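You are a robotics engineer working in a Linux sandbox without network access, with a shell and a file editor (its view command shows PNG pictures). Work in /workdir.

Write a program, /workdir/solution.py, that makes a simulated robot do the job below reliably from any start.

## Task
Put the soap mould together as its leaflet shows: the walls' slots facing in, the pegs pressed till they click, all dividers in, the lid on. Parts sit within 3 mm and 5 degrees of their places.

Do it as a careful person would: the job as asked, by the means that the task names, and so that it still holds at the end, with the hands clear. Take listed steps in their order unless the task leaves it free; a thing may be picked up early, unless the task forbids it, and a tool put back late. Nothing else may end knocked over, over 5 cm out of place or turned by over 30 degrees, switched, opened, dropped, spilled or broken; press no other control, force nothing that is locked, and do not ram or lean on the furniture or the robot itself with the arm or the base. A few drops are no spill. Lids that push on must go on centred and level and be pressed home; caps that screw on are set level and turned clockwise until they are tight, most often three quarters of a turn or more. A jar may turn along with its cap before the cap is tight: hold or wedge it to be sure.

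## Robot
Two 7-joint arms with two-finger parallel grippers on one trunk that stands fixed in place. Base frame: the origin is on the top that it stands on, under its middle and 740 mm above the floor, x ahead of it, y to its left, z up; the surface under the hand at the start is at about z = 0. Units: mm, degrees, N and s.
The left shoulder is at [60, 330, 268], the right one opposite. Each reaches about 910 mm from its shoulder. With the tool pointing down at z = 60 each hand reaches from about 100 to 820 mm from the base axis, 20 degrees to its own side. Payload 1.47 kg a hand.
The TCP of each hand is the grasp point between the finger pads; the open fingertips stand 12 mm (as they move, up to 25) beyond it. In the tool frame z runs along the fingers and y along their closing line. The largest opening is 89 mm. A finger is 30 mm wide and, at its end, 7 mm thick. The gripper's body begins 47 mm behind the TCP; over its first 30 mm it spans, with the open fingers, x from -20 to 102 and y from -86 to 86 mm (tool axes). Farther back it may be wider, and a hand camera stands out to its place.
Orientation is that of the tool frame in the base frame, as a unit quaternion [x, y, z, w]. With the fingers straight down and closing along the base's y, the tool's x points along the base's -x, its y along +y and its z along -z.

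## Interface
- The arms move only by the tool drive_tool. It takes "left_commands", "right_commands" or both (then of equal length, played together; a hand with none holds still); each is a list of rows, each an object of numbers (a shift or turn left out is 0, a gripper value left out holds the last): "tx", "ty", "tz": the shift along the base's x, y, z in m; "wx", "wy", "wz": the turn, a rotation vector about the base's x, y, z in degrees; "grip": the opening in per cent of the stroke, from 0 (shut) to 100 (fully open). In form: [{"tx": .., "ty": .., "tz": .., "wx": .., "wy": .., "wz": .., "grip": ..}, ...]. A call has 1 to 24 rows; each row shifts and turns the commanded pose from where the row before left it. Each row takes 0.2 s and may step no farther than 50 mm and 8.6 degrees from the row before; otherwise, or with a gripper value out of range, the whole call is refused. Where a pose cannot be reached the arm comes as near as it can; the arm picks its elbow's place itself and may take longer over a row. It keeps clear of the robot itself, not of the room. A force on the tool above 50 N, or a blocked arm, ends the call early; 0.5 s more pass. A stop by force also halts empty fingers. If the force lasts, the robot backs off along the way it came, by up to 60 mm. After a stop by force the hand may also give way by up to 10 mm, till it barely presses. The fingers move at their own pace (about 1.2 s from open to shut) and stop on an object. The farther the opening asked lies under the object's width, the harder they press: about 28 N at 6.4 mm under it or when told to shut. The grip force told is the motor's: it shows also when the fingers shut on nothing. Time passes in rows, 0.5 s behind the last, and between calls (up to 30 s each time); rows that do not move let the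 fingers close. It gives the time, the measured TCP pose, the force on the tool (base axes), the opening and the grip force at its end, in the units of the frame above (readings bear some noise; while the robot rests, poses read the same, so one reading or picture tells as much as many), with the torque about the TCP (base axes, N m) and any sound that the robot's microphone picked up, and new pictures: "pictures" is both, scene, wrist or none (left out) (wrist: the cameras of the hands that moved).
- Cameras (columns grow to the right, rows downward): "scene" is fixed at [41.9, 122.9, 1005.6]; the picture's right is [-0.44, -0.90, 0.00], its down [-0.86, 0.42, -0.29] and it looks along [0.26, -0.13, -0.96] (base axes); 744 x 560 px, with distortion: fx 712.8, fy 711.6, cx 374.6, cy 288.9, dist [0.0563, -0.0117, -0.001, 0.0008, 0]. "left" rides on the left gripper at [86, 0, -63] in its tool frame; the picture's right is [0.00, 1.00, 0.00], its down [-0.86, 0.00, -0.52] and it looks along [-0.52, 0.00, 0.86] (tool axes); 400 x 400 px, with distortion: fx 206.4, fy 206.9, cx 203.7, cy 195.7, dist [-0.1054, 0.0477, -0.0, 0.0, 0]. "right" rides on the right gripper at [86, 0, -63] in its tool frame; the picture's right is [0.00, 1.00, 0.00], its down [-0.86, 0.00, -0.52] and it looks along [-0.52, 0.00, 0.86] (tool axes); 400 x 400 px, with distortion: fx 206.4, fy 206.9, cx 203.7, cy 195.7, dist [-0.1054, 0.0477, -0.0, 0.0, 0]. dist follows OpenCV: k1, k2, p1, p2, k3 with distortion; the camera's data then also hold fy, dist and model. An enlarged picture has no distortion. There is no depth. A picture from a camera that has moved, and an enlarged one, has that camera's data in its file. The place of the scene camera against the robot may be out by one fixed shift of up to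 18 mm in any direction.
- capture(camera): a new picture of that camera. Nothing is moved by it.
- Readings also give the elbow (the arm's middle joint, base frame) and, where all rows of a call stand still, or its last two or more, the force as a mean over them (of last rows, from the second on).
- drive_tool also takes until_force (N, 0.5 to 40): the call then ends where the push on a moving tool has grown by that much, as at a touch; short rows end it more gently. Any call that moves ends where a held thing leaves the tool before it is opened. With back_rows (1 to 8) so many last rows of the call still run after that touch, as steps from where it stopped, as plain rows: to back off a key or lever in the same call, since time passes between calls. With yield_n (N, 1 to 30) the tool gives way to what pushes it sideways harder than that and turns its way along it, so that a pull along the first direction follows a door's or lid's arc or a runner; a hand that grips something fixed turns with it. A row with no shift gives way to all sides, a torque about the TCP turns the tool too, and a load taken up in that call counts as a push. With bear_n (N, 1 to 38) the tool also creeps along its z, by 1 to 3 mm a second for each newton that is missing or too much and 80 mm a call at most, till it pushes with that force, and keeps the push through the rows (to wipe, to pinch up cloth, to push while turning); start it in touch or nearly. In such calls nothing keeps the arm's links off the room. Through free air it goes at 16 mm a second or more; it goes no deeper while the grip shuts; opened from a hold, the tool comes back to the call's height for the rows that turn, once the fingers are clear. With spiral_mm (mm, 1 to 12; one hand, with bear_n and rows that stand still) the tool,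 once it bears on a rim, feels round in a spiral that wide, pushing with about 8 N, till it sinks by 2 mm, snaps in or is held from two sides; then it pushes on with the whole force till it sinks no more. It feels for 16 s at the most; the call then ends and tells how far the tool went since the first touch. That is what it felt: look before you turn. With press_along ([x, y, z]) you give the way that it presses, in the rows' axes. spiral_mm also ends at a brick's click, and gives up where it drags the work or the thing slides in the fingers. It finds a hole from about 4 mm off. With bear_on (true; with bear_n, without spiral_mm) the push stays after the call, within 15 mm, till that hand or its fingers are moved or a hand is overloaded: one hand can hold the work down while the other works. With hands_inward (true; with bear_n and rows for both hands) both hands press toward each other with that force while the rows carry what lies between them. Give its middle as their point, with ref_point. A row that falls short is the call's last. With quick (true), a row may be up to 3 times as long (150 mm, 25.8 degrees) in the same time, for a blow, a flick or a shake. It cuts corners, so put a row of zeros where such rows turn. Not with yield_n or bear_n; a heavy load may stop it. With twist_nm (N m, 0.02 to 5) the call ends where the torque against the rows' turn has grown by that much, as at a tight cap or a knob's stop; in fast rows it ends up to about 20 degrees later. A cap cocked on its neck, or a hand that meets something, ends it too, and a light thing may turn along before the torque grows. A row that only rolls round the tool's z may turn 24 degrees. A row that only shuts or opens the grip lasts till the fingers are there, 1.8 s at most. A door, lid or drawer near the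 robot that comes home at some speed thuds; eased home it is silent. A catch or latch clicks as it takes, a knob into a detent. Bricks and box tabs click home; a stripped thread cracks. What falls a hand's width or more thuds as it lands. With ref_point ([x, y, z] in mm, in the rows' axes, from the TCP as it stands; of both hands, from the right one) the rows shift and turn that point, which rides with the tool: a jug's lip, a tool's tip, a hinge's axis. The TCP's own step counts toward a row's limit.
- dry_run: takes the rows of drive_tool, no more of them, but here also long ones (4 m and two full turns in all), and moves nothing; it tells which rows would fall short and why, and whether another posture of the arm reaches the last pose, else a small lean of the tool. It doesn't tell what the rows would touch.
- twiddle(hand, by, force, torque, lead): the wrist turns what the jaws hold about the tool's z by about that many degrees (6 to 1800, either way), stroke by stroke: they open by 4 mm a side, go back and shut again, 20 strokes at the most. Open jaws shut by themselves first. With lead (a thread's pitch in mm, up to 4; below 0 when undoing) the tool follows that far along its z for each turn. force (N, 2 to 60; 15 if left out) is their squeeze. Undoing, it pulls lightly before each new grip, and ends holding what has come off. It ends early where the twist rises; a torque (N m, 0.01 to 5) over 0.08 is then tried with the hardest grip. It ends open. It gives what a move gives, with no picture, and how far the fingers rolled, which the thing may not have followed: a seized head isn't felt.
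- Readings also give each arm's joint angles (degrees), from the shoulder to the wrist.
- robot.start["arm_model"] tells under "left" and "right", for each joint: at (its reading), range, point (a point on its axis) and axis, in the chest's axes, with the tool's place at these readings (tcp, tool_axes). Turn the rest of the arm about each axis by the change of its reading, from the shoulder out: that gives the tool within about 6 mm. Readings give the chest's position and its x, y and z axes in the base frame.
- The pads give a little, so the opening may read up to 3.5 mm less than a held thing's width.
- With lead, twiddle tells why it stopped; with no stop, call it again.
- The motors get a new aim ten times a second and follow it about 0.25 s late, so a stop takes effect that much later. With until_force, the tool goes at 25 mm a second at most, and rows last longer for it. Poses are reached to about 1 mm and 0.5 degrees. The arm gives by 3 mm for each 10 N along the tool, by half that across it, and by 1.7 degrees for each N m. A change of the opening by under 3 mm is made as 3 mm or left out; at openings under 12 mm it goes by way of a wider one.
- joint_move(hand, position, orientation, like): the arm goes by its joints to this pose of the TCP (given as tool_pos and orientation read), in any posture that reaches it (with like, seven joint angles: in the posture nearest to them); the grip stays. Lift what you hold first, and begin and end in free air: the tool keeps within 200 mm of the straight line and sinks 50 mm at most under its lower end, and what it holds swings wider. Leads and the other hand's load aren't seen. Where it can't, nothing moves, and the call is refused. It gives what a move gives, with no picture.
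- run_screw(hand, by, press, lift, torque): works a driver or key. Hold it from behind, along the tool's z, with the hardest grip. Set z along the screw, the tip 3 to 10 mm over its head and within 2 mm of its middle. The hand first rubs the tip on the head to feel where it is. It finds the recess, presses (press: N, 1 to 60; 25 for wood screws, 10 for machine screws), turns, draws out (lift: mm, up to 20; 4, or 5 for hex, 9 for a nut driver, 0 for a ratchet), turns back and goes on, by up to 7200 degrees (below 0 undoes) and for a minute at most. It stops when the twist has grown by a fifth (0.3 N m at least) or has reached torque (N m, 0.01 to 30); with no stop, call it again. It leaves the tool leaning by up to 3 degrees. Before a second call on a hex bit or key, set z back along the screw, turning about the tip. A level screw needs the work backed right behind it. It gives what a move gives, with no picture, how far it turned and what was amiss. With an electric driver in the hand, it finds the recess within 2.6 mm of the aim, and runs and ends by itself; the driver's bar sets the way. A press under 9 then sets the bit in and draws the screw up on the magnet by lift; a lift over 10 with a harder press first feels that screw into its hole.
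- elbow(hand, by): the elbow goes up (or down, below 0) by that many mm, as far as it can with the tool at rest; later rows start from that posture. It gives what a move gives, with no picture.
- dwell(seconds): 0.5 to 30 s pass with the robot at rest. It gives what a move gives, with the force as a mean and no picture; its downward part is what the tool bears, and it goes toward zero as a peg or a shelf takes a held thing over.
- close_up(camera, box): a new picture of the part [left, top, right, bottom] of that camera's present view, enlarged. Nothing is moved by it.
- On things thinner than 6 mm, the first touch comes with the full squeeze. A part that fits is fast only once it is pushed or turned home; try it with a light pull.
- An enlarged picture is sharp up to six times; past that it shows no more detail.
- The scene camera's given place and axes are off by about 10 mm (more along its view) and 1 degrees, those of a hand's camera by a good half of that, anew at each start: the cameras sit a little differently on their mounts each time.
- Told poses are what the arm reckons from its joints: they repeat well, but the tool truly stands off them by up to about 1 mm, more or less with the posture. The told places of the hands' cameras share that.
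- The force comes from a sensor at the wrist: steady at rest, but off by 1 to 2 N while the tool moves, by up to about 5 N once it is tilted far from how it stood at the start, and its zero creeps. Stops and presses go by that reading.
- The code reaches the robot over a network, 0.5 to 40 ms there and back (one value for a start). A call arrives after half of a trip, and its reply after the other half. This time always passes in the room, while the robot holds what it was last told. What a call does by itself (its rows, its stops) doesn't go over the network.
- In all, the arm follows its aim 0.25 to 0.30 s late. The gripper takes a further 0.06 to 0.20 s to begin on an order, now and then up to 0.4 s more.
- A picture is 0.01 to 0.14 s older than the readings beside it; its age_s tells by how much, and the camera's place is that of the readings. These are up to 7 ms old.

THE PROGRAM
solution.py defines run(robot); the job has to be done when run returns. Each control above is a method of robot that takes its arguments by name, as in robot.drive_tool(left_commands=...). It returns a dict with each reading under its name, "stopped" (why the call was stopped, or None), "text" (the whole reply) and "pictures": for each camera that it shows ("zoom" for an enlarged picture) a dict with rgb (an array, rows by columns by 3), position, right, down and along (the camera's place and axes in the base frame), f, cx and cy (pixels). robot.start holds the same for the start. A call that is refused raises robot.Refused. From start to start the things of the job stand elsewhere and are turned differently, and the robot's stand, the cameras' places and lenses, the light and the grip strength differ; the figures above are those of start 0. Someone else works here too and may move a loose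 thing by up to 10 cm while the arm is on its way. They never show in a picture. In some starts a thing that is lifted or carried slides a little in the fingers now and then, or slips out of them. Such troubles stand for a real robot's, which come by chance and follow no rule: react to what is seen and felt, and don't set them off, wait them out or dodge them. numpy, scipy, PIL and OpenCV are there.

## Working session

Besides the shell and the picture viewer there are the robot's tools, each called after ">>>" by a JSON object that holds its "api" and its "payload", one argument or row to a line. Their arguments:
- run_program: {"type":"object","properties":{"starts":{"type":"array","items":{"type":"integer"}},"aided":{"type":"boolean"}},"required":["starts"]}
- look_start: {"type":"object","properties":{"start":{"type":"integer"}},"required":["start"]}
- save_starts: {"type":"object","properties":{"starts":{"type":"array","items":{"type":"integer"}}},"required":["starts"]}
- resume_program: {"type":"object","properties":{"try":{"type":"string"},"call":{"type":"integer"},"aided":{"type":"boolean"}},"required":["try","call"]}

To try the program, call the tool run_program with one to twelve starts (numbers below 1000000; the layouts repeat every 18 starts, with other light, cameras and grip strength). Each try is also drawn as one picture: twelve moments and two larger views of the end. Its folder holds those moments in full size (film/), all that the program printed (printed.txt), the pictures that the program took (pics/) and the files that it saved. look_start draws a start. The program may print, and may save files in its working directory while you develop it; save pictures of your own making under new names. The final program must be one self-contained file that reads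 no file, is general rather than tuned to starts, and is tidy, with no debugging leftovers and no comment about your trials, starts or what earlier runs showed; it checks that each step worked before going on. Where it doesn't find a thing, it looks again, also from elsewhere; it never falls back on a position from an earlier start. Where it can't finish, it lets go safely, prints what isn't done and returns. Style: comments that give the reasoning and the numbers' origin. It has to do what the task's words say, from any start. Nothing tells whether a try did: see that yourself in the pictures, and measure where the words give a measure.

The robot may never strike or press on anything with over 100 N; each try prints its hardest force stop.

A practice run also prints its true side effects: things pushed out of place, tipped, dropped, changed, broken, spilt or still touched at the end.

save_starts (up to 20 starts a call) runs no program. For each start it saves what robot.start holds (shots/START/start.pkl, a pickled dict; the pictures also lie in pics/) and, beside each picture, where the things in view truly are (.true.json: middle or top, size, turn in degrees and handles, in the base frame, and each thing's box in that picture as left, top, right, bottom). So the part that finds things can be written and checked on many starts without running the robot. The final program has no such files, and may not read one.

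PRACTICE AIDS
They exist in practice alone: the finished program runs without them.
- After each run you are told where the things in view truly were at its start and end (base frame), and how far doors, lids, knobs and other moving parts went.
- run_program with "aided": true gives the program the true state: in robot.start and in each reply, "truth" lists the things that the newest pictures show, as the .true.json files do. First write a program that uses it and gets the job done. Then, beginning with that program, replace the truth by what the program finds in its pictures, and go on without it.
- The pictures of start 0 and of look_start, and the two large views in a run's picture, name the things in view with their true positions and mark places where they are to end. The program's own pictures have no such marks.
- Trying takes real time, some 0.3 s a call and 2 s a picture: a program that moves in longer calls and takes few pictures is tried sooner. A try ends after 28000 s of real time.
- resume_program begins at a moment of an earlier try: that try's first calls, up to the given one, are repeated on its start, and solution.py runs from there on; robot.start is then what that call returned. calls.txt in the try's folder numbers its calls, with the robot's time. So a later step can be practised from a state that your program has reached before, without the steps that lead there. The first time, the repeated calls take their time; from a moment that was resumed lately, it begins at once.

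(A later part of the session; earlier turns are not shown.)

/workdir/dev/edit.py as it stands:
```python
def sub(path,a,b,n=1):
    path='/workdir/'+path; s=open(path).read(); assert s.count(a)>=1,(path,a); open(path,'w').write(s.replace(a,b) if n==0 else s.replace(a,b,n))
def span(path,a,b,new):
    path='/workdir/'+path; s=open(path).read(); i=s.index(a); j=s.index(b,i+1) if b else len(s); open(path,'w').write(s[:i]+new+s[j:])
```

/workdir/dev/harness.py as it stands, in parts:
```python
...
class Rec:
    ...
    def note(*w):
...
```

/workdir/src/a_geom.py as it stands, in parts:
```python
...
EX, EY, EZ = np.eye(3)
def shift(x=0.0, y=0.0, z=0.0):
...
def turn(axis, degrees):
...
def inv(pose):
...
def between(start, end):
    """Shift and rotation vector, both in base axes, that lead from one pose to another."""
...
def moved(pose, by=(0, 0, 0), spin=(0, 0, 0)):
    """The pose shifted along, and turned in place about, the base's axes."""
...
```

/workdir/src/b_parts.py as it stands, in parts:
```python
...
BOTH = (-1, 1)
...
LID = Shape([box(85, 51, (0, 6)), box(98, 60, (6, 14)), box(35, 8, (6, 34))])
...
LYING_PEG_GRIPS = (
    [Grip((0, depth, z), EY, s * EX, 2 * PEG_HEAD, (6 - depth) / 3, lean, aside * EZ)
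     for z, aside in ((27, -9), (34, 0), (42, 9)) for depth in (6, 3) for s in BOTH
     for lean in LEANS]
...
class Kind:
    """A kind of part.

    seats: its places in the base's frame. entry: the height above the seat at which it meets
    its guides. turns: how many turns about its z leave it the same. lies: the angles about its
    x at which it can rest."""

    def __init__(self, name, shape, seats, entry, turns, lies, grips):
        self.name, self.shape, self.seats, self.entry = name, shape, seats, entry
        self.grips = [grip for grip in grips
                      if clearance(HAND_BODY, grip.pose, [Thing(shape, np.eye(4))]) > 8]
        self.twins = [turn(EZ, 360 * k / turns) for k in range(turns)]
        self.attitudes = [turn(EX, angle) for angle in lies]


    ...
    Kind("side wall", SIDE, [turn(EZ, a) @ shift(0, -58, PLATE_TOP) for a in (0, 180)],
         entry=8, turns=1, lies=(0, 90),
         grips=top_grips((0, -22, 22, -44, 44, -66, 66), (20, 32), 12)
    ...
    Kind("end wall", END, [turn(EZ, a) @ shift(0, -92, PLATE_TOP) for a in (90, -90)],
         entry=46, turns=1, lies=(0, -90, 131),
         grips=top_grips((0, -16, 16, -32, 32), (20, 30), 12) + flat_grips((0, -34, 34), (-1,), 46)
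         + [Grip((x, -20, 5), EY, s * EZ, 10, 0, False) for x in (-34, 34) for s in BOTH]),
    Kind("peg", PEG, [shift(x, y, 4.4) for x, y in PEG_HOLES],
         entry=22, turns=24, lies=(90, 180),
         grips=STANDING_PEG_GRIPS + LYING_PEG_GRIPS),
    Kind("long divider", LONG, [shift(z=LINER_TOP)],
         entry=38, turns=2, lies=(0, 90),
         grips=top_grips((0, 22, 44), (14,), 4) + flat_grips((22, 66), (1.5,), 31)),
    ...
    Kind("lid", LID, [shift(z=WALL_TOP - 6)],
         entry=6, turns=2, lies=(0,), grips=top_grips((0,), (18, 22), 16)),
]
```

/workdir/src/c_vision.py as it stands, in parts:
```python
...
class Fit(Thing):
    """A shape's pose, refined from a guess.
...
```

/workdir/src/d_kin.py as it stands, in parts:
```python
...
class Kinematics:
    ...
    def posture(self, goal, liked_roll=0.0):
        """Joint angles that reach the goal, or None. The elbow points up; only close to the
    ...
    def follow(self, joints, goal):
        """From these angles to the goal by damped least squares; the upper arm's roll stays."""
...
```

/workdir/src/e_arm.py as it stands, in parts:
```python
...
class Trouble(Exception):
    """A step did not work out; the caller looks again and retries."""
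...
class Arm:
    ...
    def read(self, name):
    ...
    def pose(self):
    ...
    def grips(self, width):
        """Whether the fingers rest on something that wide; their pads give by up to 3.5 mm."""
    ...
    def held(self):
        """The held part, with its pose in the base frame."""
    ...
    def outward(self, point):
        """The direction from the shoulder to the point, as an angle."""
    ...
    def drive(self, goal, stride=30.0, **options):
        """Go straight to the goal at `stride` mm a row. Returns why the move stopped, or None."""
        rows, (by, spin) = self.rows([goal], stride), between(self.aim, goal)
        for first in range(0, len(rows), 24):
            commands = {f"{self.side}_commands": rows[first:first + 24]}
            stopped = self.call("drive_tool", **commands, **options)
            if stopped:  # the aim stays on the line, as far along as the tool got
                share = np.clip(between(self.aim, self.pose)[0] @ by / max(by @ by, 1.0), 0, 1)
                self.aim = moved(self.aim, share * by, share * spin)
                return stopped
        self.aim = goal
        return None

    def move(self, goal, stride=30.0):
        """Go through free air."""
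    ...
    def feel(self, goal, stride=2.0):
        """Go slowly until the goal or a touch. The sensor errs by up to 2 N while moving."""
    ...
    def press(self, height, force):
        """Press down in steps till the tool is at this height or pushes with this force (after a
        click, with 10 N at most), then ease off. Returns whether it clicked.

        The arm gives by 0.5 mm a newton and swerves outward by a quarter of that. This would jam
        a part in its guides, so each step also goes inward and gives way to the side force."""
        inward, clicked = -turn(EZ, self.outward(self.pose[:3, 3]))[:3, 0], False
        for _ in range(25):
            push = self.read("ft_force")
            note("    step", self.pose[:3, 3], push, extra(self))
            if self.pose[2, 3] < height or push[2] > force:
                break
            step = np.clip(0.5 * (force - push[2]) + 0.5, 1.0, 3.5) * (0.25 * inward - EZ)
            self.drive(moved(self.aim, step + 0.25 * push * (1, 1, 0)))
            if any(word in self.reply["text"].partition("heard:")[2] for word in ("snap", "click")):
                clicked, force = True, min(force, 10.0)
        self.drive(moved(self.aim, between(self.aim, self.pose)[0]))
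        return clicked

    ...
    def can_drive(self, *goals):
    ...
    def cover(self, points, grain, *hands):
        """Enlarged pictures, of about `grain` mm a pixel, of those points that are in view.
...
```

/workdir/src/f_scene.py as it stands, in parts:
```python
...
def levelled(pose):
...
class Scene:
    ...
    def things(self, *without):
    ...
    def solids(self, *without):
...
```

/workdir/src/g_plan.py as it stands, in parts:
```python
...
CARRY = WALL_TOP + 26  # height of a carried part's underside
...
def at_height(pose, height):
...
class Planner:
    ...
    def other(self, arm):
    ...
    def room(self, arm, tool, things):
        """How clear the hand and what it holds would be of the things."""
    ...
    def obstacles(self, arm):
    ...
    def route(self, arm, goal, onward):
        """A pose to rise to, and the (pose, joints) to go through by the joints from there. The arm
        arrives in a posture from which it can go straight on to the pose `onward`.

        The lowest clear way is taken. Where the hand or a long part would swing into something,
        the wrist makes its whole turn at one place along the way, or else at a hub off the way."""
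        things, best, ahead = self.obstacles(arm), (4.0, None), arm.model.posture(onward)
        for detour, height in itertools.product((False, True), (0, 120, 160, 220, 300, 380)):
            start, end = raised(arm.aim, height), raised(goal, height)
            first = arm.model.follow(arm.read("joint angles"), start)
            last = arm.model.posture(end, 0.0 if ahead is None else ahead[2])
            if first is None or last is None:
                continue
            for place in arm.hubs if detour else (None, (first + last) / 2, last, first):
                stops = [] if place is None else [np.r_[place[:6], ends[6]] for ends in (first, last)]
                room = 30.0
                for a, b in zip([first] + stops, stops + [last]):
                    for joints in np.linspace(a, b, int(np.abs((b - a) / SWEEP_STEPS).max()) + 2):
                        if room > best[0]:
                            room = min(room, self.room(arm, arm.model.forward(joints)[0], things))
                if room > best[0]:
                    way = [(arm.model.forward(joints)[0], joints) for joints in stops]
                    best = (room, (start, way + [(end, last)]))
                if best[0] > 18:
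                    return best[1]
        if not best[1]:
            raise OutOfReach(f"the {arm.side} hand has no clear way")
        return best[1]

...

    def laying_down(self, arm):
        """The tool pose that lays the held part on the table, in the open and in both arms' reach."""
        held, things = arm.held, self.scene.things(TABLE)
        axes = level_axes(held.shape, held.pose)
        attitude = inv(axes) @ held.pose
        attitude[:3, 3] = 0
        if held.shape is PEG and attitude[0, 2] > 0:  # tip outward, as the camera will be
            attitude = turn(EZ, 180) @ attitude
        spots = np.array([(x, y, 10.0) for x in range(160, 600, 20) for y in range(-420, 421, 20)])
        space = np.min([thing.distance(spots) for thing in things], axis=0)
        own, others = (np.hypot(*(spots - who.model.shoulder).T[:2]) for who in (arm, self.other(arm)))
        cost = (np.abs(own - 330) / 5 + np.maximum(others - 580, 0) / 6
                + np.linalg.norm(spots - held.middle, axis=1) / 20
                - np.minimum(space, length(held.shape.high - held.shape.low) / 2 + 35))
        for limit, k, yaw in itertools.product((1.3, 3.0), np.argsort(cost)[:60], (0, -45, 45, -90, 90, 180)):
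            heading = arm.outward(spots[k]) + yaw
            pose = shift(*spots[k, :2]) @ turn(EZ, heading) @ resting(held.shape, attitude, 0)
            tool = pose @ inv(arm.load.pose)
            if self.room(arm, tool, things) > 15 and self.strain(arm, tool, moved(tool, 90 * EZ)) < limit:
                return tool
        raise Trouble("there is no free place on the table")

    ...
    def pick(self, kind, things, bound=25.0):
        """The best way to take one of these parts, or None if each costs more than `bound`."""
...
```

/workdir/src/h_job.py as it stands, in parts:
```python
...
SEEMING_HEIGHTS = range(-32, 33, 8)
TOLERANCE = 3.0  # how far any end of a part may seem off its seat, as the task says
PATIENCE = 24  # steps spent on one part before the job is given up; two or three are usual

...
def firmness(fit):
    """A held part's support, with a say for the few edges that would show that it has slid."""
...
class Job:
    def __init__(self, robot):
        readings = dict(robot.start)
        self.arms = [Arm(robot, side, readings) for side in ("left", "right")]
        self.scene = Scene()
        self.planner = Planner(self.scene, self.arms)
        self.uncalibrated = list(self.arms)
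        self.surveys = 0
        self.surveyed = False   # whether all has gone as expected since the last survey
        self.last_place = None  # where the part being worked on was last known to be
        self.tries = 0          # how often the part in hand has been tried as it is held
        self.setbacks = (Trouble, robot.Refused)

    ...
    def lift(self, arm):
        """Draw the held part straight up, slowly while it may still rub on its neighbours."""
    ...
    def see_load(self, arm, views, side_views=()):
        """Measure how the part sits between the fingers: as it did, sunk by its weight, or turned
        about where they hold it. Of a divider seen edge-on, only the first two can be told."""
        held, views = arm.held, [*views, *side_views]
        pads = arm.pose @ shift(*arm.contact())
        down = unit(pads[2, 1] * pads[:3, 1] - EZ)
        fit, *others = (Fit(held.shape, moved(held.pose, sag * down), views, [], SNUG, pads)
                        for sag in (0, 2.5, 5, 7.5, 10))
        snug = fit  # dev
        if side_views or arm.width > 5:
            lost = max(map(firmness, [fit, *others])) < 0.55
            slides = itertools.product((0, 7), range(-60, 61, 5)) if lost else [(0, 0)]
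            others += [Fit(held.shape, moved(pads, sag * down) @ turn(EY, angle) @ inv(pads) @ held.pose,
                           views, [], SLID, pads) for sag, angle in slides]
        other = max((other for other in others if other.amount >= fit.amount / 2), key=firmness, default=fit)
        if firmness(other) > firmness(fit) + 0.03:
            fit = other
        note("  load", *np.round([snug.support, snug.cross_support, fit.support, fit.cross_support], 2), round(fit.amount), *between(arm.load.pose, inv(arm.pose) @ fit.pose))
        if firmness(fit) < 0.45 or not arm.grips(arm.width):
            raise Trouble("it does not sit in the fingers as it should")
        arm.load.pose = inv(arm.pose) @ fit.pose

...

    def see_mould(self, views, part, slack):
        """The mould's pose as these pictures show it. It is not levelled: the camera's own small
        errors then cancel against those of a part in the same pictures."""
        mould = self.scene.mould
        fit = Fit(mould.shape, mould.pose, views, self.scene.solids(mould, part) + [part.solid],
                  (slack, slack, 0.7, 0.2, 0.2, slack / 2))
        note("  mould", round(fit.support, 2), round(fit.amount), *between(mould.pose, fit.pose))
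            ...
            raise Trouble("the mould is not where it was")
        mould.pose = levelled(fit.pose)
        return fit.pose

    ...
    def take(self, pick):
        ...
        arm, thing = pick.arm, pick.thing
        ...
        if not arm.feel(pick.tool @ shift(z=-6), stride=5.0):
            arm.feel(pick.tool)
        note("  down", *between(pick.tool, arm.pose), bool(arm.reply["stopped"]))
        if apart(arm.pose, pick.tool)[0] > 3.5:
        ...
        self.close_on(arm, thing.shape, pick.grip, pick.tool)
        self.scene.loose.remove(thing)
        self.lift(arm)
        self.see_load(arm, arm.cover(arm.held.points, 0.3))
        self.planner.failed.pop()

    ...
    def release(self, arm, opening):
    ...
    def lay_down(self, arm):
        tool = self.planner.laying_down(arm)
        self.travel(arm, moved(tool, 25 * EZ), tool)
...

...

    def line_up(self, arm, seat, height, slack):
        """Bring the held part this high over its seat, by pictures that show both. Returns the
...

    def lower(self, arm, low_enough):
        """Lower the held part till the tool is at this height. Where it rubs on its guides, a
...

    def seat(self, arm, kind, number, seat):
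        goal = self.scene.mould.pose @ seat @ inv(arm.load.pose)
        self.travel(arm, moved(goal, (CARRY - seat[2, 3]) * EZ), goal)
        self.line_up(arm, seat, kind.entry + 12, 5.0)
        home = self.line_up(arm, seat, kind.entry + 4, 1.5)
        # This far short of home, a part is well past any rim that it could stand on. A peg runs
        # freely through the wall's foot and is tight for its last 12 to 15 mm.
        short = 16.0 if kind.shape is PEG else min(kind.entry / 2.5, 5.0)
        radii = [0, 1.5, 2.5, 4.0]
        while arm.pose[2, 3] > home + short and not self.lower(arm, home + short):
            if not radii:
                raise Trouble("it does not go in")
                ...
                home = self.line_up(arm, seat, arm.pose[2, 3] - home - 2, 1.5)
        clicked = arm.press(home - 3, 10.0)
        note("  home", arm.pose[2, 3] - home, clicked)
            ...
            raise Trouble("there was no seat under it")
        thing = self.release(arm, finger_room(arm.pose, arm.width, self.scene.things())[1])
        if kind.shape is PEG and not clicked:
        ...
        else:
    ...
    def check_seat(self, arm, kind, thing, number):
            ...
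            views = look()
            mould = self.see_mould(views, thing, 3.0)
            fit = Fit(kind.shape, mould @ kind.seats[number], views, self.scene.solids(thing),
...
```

```bash
cd /workdir/dev && python - <<'EOF'
from edit import *
sub('src/g_plan.py','''        things, best, ahead = self.obstacles(arm), (4.0, None), arm.model.posture(onward)
''','''        things, best, ahead = self.obstacles(arm), (4.0, None), arm.model.posture(onward)
        roll = 0.0 if ahead is None else np.clip(ahead[2], -30, 30)  # the robot adds what is lacking
''')
sub('src/g_plan.py','''            first = arm.model.follow(arm.read("joint angles"), start)
            last = arm.model.posture(end, 0.0 if ahead is None else ahead[2])
''','''            first, last = arm.model.follow(arm.read("joint angles"), start), arm.model.posture(end, roll)
''')
sub('src/e_arm.py','''            if stopped:  # the aim stays on the line, as far along as the tool got
                share = np.clip(between(self.aim, self.pose)[0] @ by / max(by @ by, 1.0), 0, 1)
                self.aim = moved(self.aim, share * by, share * spin)
''','''            if stopped:  # after a touch the aim stays on the line, as far along as the tool got
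                share = np.clip(between(self.aim, self.pose)[0] @ by / max(by @ by, 1.0), 0, 1)
                self.aim = self.pose if "measured" in stopped else moved(self.aim, share * by, share * spin)
''')
sub('src/e_arm.py','self.drive(moved(self.aim, step + 0.25 * push * (1, 1, 0)))','self.drive(moved(self.aim, step + 0.25 * push * (1, 1, 0)), stride=1.5)')
sub('src/h_job.py','''            arm.feel(pick.tool)
''','''            arm.feel(pick.tool, stride=1.0)  # the fingertips may meet the table
''')
sub('src/b_parts.py','''(6 - depth) / 3, lean, aside * EZ)
     for z, aside in ((27, -9), (34, 0), (42, 9)) for depth in (6, 3)''','''(5 - depth) / 2, lean, aside * EZ)
     for z, aside in ((27, -9), (34, 0), (42, 9)) for depth in (5, 3)''')
span('src/h_job.py','    def see_mould(','        mould.pose = levelled(fit.pose)','''    def see_mould(self, views, slack):
        """The mould's pose as these pictures show it. It is not levelled: the camera's own small
        errors then cancel against those of a part in the same pictures."""
        mould = self.scene.mould
        fit = Fit(mould.shape, mould.pose, views, self.scene.solids(mould),
                  (slack, slack, 0.7, 0.2, 0.2, slack / 2))
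        note("  mould", round(fit.support, 2), round(fit.amount), *between(mould.pose, fit.pose))
        if fit.support < 0.5:
            raise Trouble("the mould is not where it was")
''')
span('src/h_job.py','    def line_up(','    def lower(','''    def look_past_load(self, arm):
        """Pictures of the mould and the held part, which is measured in them."""
        views = arm.cover(np.vstack([self.scene.mould.points, arm.held.points]), 0.3)
        self.see_load(arm, views)
        for view in views:
            view.blockers.append(arm.held.solid)
        return views

    def look_past_lid(self, arm):
        """The lid hides the whole mould, so it is held to one side and then to the other."""
        over = moved(arm.aim, (CARRY - arm.held.pose[2, 3]) * EZ)
        views = []
        arm.move(over)
        for side in BOTH:
            for aside in (over @ shift(0, side * y) for y in (80, 50)):
                if self.planner.room(arm, aside, self.scene.things()) > 12 and arm.can_drive(aside):
                    arm.move(aside)
                    views += self.look_past_load(arm)
                    break
        arm.move(over)
        return views

    def line_up(self, arm, seat, height, slack):
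        """Bring the held part this high over its seat, by pictures that show both. Returns the
        tool's height with the part home."""
        views = self.look_past_lid(arm) if arm.load.shape is LID else self.look_past_load(arm)
        goal = self.see_mould(views, slack) @ seat @ inv(arm.load.pose)
        arm.move(moved(goal, height * EZ), stride=8.0)
        return goal[2, 3]

''')
sub('src/h_job.py','''        self.line_up(arm, seat, kind.entry + 12, 5.0)
        home = self.line_up(arm, seat, kind.entry + 4, 1.5)
''','''        home = self.line_up(arm, seat, kind.entry + 12, 5.0)
        if kind.shape is not LID:
            home = self.line_up(arm, seat, kind.entry + 4, 1.5)
''')
sub('src/h_job.py','self.see_mould(views, thing, 3.0)','self.see_mould(views, 3.0)')
sub('src/g_plan.py','''    def laying_down(self, arm):
        """The tool pose that lays the held part on the table, in the open and in both arms' reach."""''','''    def laying_down(self, arm, source):
        """The tool pose that lays the held part on the table, in the open and in both arms' reach,
        or else back at the pose `source`, where it was taken from."""''')
sub('src/g_plan.py','''        raise Trouble("there is no free place on the table")''','''        return source @ inv(arm.load.pose)''')
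sub('src/h_job.py','self.planner.laying_down(arm)','self.planner.laying_down(arm, self.source)')
sub('src/h_job.py','''        self.scene.loose.remove(thing)
        self.lift(arm)''','''        self.scene.loose.remove(thing)
        self.source = arm.held.pose
        self.lift(arm)''')
sub('src/h_job.py','''        self.tries = 0          # how''','''        self.source = None      # the pose from which the part in hand was taken
        self.tries = 0          # how''')
EOF
(python evalfind.py 019_start14; python evalfind.py 019_start23; python evalfind.py 019_start58) 2>&1 | grep -v "^[0-9]*$" & (python t24.py 0; python t24.py 1) | cut -c1-220; wait; for r in 019_start14 019_start23 019_start58; do grep -m1 survey ../runs/$r/log.txt | cut -d' ' -f9-; done
```

```text
015_start0 645 short .85/.89 x-.6 z-.1 p-.5 | .85/.92 x-1.2 z.3 p-.6 | .87/.91 x-1.3 z.6 p-.7
015_start4 565 long TROUBLE | .60/.38 x.0 z.0 p.0
015_start4 661 long .87/.76 x-.2 z-.0 p.1 | .85/.71 x-.2 z2.5 p.1 | .82/.72 x-.7 z2.9 p-.1
016_start17 686 long .82/.77 x.3 z.0 p.1 | .80/.56 x.2 z.5 p.3 | .77/.49 x.4 z.2 p.2
018_start1 653 long .85/.81 x-.1 z-.6 p.0 | .61/.64 x.7 z.0 p-.0 | .62/.66 x.5 z.1 p.0
018_start1 676 short .54/.89 x-.2 z-.2 p-.3
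018_start1 730 short .60/.81 x.5 z-.0 p-.1 | .49/.92 x.2 z-.0 p-.2 | .55/.73 x.6 z-.1 p-.0 | .50/.92 x.6 z.2 p-.1
018_start1 898 short .50/.81 x-.4 z-.3 p.0
018_start1 920 short .50/.87 x.2 z-.4 p-.4
018_start12 835 short .83/.77 x-.1 z.3 p-.1 | .89/.93 x-1.4 z.1 p-.4 | .89/.91 x-1.8 z.3 p-.6
018_start15 649 short .91/.73 x-.6 z4.2 p.5 | .86/.61 x-.8 z5.9 p.8 | .86/.66 x-1.1 z9.7 p1.4
018_start6 1019 short .77/.79 x-1.1 z-.1 p-.3 | .85/.81 x-1.6 z.3 p-.4 | .84/.89 x-1.5 z.6 p-.5
018_start8 705 short .83/.64 x-.8 z2.3 p.2 | .71/.61 x-1.5 z2.2 p.3 | .77/.69 x-1.5 z2.4 p.2
015_start5 738 short .85/.59 x.4 z-.2 p.1 | .81/.72 x.1 z.8 p.1 | .75/.63 x.7 z.1 p.2 | .76/.44 x.8 z-.2 p.0
016_start16 712 short .83/.69 x.1 z.2 p.9 | .81/.84 x-.2 z3.0 p2.2 | .85/.77 x-1.1 z5.2 p3.2
016_start16 756 short .90/.75 x-.6 z8.4 p1.0 | .88/.67 x-.2 z7.0 p1.3 | .89/.67 x-.5 z1.6 p1.9
018_start10 713 short .91/.65 x-.1 z-.7 p.7 | .75/.70 x-.4 z.4 p.3 | .73/.69 x-.7 z8.7 p1.2
018_start10 763 short .92/.80 x.3 z-.9 p.4 | .80/.64 x-.3 z2.1 p-2.9 | .76/.65 x-.9 z3.2 p-4.0
018_start7 602 short .89/.92 x-.4 z.1 p-.2 | .87/.85 x-1.4 z1.4 p-.6 | .91/.92 x-1.4 z1.1 p-.5
019_start14 22 13 lid0.70(466,-313,26) side0.76(158,311,7) end0.68(210,-200,32) end0.66(282,-201,33) short0.86(431,324,25) side0.65(257,320,31) long0.73(305,321,24) short0.80(347,322,24) short0.71(389,323,24) peg0.72(459,-207,17) peg0.73(237,-386,9) peg0.75(195,-356,9) peg0.78(201,-319,38)
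019_start23 21 13 lid0.67(513,-387,24) long0.82(343,302,26) side0.68(308,324,33) side0.69(250,272,33) end0.68(328,-236,32) short0.84(422,328,26) end0.68(257,-250,32) short0.81(383,315,26) short0.81(462,341,26) peg0.78(173,-396,8) peg0.76(339,-424,8) peg0.73(293,-409,8) peg0.69(317,-341,17)
019_start58 22 13 end0.72(290,-291,32) lid0.68(515,-389,24) end0.67(339,-167,28) long0.71(345,267,24) side0.65(297,263,31) short0.88(470,278,24) short0.84(429,274,24) side0.60(247,259,31) short0.76(387,271,24) peg0.77(307,-459,8) peg0.77(211,-446,8) peg0.83(271,-409,37) peg0.77(269,-347,16)
side0.77(158,311,7) lid0.70(465,-313,26) end0.69(210,-200,32) end0.67(282,-201,33) side0.64(257,320,31) short0.86(431,324,25) long0.72(305,321,24) short0.79(347,322,24) short0.70(389,323,24) peg0.75(459,-207,17) peg0.74(237,-386,9) peg0.76(195,-356,9) peg0.80(201,-319,38)
lid0.68(513,-386,24) long0.82(343,302,26) side0.69(308,325,33) side0.70(250,272,33) end0.68(328,-236,32) end0.68(257,-250,32) short0.83(422,328,26) short0.80(383,315,26) short0.80(462,340,26) peg0.80(173,-395,8) peg0.78(339,-424,8) peg0.76(293,-409,8) peg0.71(317,-341,17)
lid0.69(515,-389,25) end0.73(290,-291,32) end0.67(339,-167,28) short0.87(471,278,24) side0.65(297,263,31) long0.76(344,267,24) short0.82(429,274,24) side0.62(247,259,31) short0.74(387,271,24) peg0.79(308,-459,9) peg0.79(211,-446,8) peg0.83(271,-409,36) peg0.80(269,-347,16)
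```

```bash
cd /workdir && for p in "016_start16 756" "018_start10 713" "018_start15 649" "016_start16 712" "018_start10 763"; do set -- $p; echo $p; awk -v e=$2 '{n=substr($1,2)+0} n>=e-42 && n<=e' runs/$1/log.txt | grep "  load\|  home\|check" | cut -c1-110; done
```

```text
016_start16 756
#731 684s   load 0.9 0.91 160 [ 0.36  0.24 -0.73] [-0.16  0.42  0.15]
#738 686s   load 0.87 0.9 109 [ 0.15 -0.41 -0.27] [-0.07 -0.05  0.16]
#745 688s   load 0.89 0.88 112 [-0.29  0.51  0.04] [ 0.07 -0.03  0.09]
#750 696s   home -2.48 False
#756 699s   check 0.95 136 0.56 0.44
018_start10 713
#688 677s   load 0.92 0.9 122 [ 0.09  0.82 -0.9 ] [0.27 0.68 0.15]
#695 681s   load 0.74 0.7 88 [-0.35 -1.02  0.76] [-0.29 -0.53 -0.12]
#702 682s   load 0.7 0.71 86 [-0.18  0.23  0.58] [-0.1  -0.03  0.15]
#707 691s   home -0.13 False
#713 694s   check 0.93 297 0.72 0.33
018_start15 649
#616 549s   load 0.89 0.89 90 [-0.11 -0.2   0.01] [-0.01  0.04  0.01]
#623 551s   load 0.86 0.86 63 [-0.18 -0.22  0.07] [-0.01 -0.12 -0.03]
#630 554s   load 0.86 0.86 67 [0.11 0.3  0.01] [ 0.01 -0.06 -0.08]
#641 566s   home 0.02 False
#649 569s   check 0.93 101 0.07 0.46
016_start16 712
#682 647s   load 0.82 0.85 96 [-0.59 -0.08  0.19] [-0.06  0.44  0.37]
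#689 650s   load 0.75 0.82 91 [-0.98 -0.49  4.33] [-0.06  0.47  0.3 ]
#696 651s   load 0.83 0.83 66 [-0.22  0.25 -0.19] [ 0.02  0.03 -0.1 ]
#706 663s   home -2.62 False
#712 665s   check 0.96 100 0.55 0.64
018_start10 763
#731 712s   load 0.92 0.89 123 [ 0.34  0.82 -0.97] [0.29 0.48 0.22]
#741 716s   load 0.78 0.78 131 [-0.53 -0.67  3.45] [-0.2  -3.14 -0.06]
#748 717s   load 0.76 0.75 88 [-0.47 -0.18  1.25] [-0.05 -0.86  0.02]
#757 729s   home 0.15 False
#763 731s   check 0.94 230 0.59 0.64
```

```bash
cd /workdir/dev && python - <<'EOF'
from edit import *
span('src/e_arm.py','        inward, clicked = -turn','            if any(word in self.reply','''        inward, clicked, last = -turn(EZ, self.outward(self.pose[:3, 3]))[:3, 0], False, self.pose[2, 3]
        for _ in range(25):
            push, sunk, last = self.read("ft_force"), last - self.pose[2, 3], self.pose[2, 3]
            note("    step", self.pose[:3, 3], push, extra(self))
            if last < height or push[2] > force:
                break
            step = np.clip(0.5 * (force - push[2]) + 0.5, 1.0, 3.5)
            aside = 0.25 * ((step - sunk) * inward + push * (1, 1, 0))
            self.drive(moved(self.aim, aside - step * EZ), stride=1.5)
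''')
span('src/h_job.py','    def lower(','    def seat(','''    def lower(self, arm, home, short):
        """Lower the held part till it rests. Returns whether the tool is then less than `short` over
        its home. Where the part rubs on its guides, a light push helps it on; on a rim it doesn't."""
        while arm.grips(arm.width):
            if not arm.feel(at_height(arm.aim, home - OVERRUN)):
                raise Trouble("there is no seat under it")
            height = arm.pose[2, 3]
            note("  lower", height - home, arm.read("ft_force"), extra(arm))
            if height < home + short:
                return True
            arm.press(height - 2.5, 8.0)
            if arm.pose[2, 3] > height - 1.5:
                return False
        raise Trouble("it has slipped out of the fingers")

''')
span('src/h_job.py','        # This far short of home','            if not radii','''        radii = [0, 1.5, 2.5, 4.0]
        while arm.pose[2, 3] > home + kind.short and not self.lower(arm, home, kind.short):
''')
span('src/h_job.py','        clicked = arm.press(home - 3, 10.0)','        thing = self.release(arm, finger_room','''        clicked = arm.press(home - OVERRUN, 10.0)
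        note("  home", arm.pose[2, 3] - home, clicked)
''')
sub('src/h_job.py','''TOLERANCE = 3.0''','''OVERRUN = 12.0   # how far a part is lowered past its reckoned home, as it may sit higher in the grip
TOLERANCE = 3.0''')
sub('src/h_job.py','PATIENCE = 24  #','PATIENCE = 24    #')
sub('src/h_job.py','if firmness(other) > firmness(fit) + 0.03:','if firmness(other) > firmness(fit) + (0.08 if edge_on else 0.03):')
sub('src/h_job.py','''        if side_views or arm.width > 5:
''','''        edge_on = arm.width < 5 and not side_views
        if not edge_on:
''')
sub('src/b_parts.py','''    its guides. turns: how many turns about its z leave it the same. lies: the angles about its
    x at which it can rest."""''','''    its guides. short: the height below which it is past any rim that it could stand on. turns: how
    many turns about its z leave it the same. lies: the angles about its x at which it can rest."""''')
sub('src/b_parts.py','''seats, entry, turns, lies, grips):
        self.name, self.shape, self.seats, self.entry = name, shape, seats, entry''','''seats, entry, short, turns, lies, grips):
        self.name, self.shape, self.seats, self.entry, self.short = name, shape, seats, entry, short''')
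sub('src/b_parts.py','entry=8, ','entry=8, short=3.5, ')
sub('src/b_parts.py','entry=46, ','entry=46, short=5, ')
sub('src/b_parts.py','entry=22, ','entry=22, short=16, ')
sub('src/b_parts.py','entry=38, ','entry=38, short=11, ',0)
sub('src/b_parts.py','entry=6, ','entry=6, short=3, ')
sub('src/b_parts.py','''    Kind("peg",''','''    # A peg runs freely through the wall's foot and is tight for its last 12 to 15 mm.
    Kind("peg",''')
EOF
(python t24.py 0 & python t24.py 1; wait) | cut -c1-220; grep -h "  home" ../runs/019*/log.txt | awk '{printf "%s ", $4; if (NR%26==0) print ""}'
```

```text
015_start5 738 short .85/.59 x.4 z-.2 p.1 | .79/.54 x.3 z-1.1 p.0 | .76/.65 x.8 z-1.5 p-.0 | .75/.48 x.3 z-1.7 p-.3
016_start16 712 short .83/.69 x.1 z.2 p.9 | .81/.84 x-.2 z3.0 p2.2 | .82/.72 x-.3 z2.8 p2.4
018_start10 763 short .92/.80 x.3 z-.9 p.4 | .80/.64 x-.3 z2.1 p-2.9 | .76/.65 x-.9 z3.2 p-4.0
015_start0 645 short .85/.89 x-.6 z-.1 p-.5 | .85/.92 x-1.2 z.3 p-.6 | .87/.91 x-1.3 z.6 p-.7
015_start4 565 long TROUBLE | .60/.38 x.0 z.0 p.0
015_start4 661 long .87/.76 x-.2 z-.0 p.1 | .80/.58 x-.9 z.8 p-1.6 | .82/.71 x-.9 z3.1 p-.3
016_start17 686 long .82/.77 x.3 z.0 p.1 | .80/.56 x.2 z.5 p.3 | .77/.49 x.4 z.2 p.2
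018_start1 653 long .85/.81 x-.1 z-.6 p.0 | .61/.64 x.7 z.0 p-.0 | .62/.66 x.5 z.1 p.0
018_start1 676 short .54/.89 x-.2 z-.2 p-.3
018_start1 730 short .60/.81 x.5 z-.0 p-.1 | .49/.92 x.2 z-.0 p-.2 | .55/.73 x.6 z-.1 p-.0 | .50/.92 x.6 z.2 p-.1
018_start1 898 short .50/.81 x-.4 z-.3 p.0
018_start1 920 short .50/.87 x.2 z-.4 p-.4
018_start12 835 short .83/.77 x-.1 z.3 p-.1 | .89/.93 x-1.4 z.1 p-.4 | .89/.91 x-1.8 z.3 p-.6
018_start6 1019 short .77/.79 x-1.1 z-.1 p-.3 | .85/.81 x-1.6 z.3 p-.4 | .84/.89 x-1.5 z.6 p-.5
-0.65 0.42 0.34 -0.44 5.1 0.21 6.4 4.63 0.32 -0.32 0.26 -0.44 -0.59 -0.16 -0.4 -0.0 0.67 5.74 6.76 4.77 5.31 1.15 -0.4 -0.49 -0.28 -0.25 
-0.28 0.09 -0.46 0.06 5.14 6.43 6.23 5.82 0.52 -2.11 -0.08 -0.19 -0.91 0.12 -0.57 0.05 -0.08 6.13 8.62 4.59 5.45 0.24 -0.76 -0.13 -0.41 -0.64 
0.47 -0.44 0.19 -0.36 5.5 5.2 6.23 -0.65 0.09 -0.28 -0.24 -0.23 -1.15 0.05 -0.24 0.17 -0.14 6.49 5.22 5.59 -0.17 0.28 -0.33 -0.49 -0.5 -0.69 
0.58 0.22 0.47 -0.4 5.03 7.89 7.58 5.69 0.46 0.47 -0.87 -0.95 -0.2 -0.23 -0.55 -0.34 -0.55 5.35 3.49 -0.66 5.73 0.07 -0.28 0.04 -0.56 -0.65 
0.25 -0.62 -0.08 -0.11 6.24 6.38 6.23 -0.36 -0.1 -0.13 -0.07 -0.93 -1.01 -0.22 0.51 0.08 0.93 5.6 5.6 6.0 5.3 -0.01 -0.88 -0.63 -1.12 
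```

```bash
cd /workdir; python dev/build.py && python -m pyflakes built.py 2>/dev/null | head; python -c "import built"
```

```text
/workdir/built.py 1971 lines; longest 116
```

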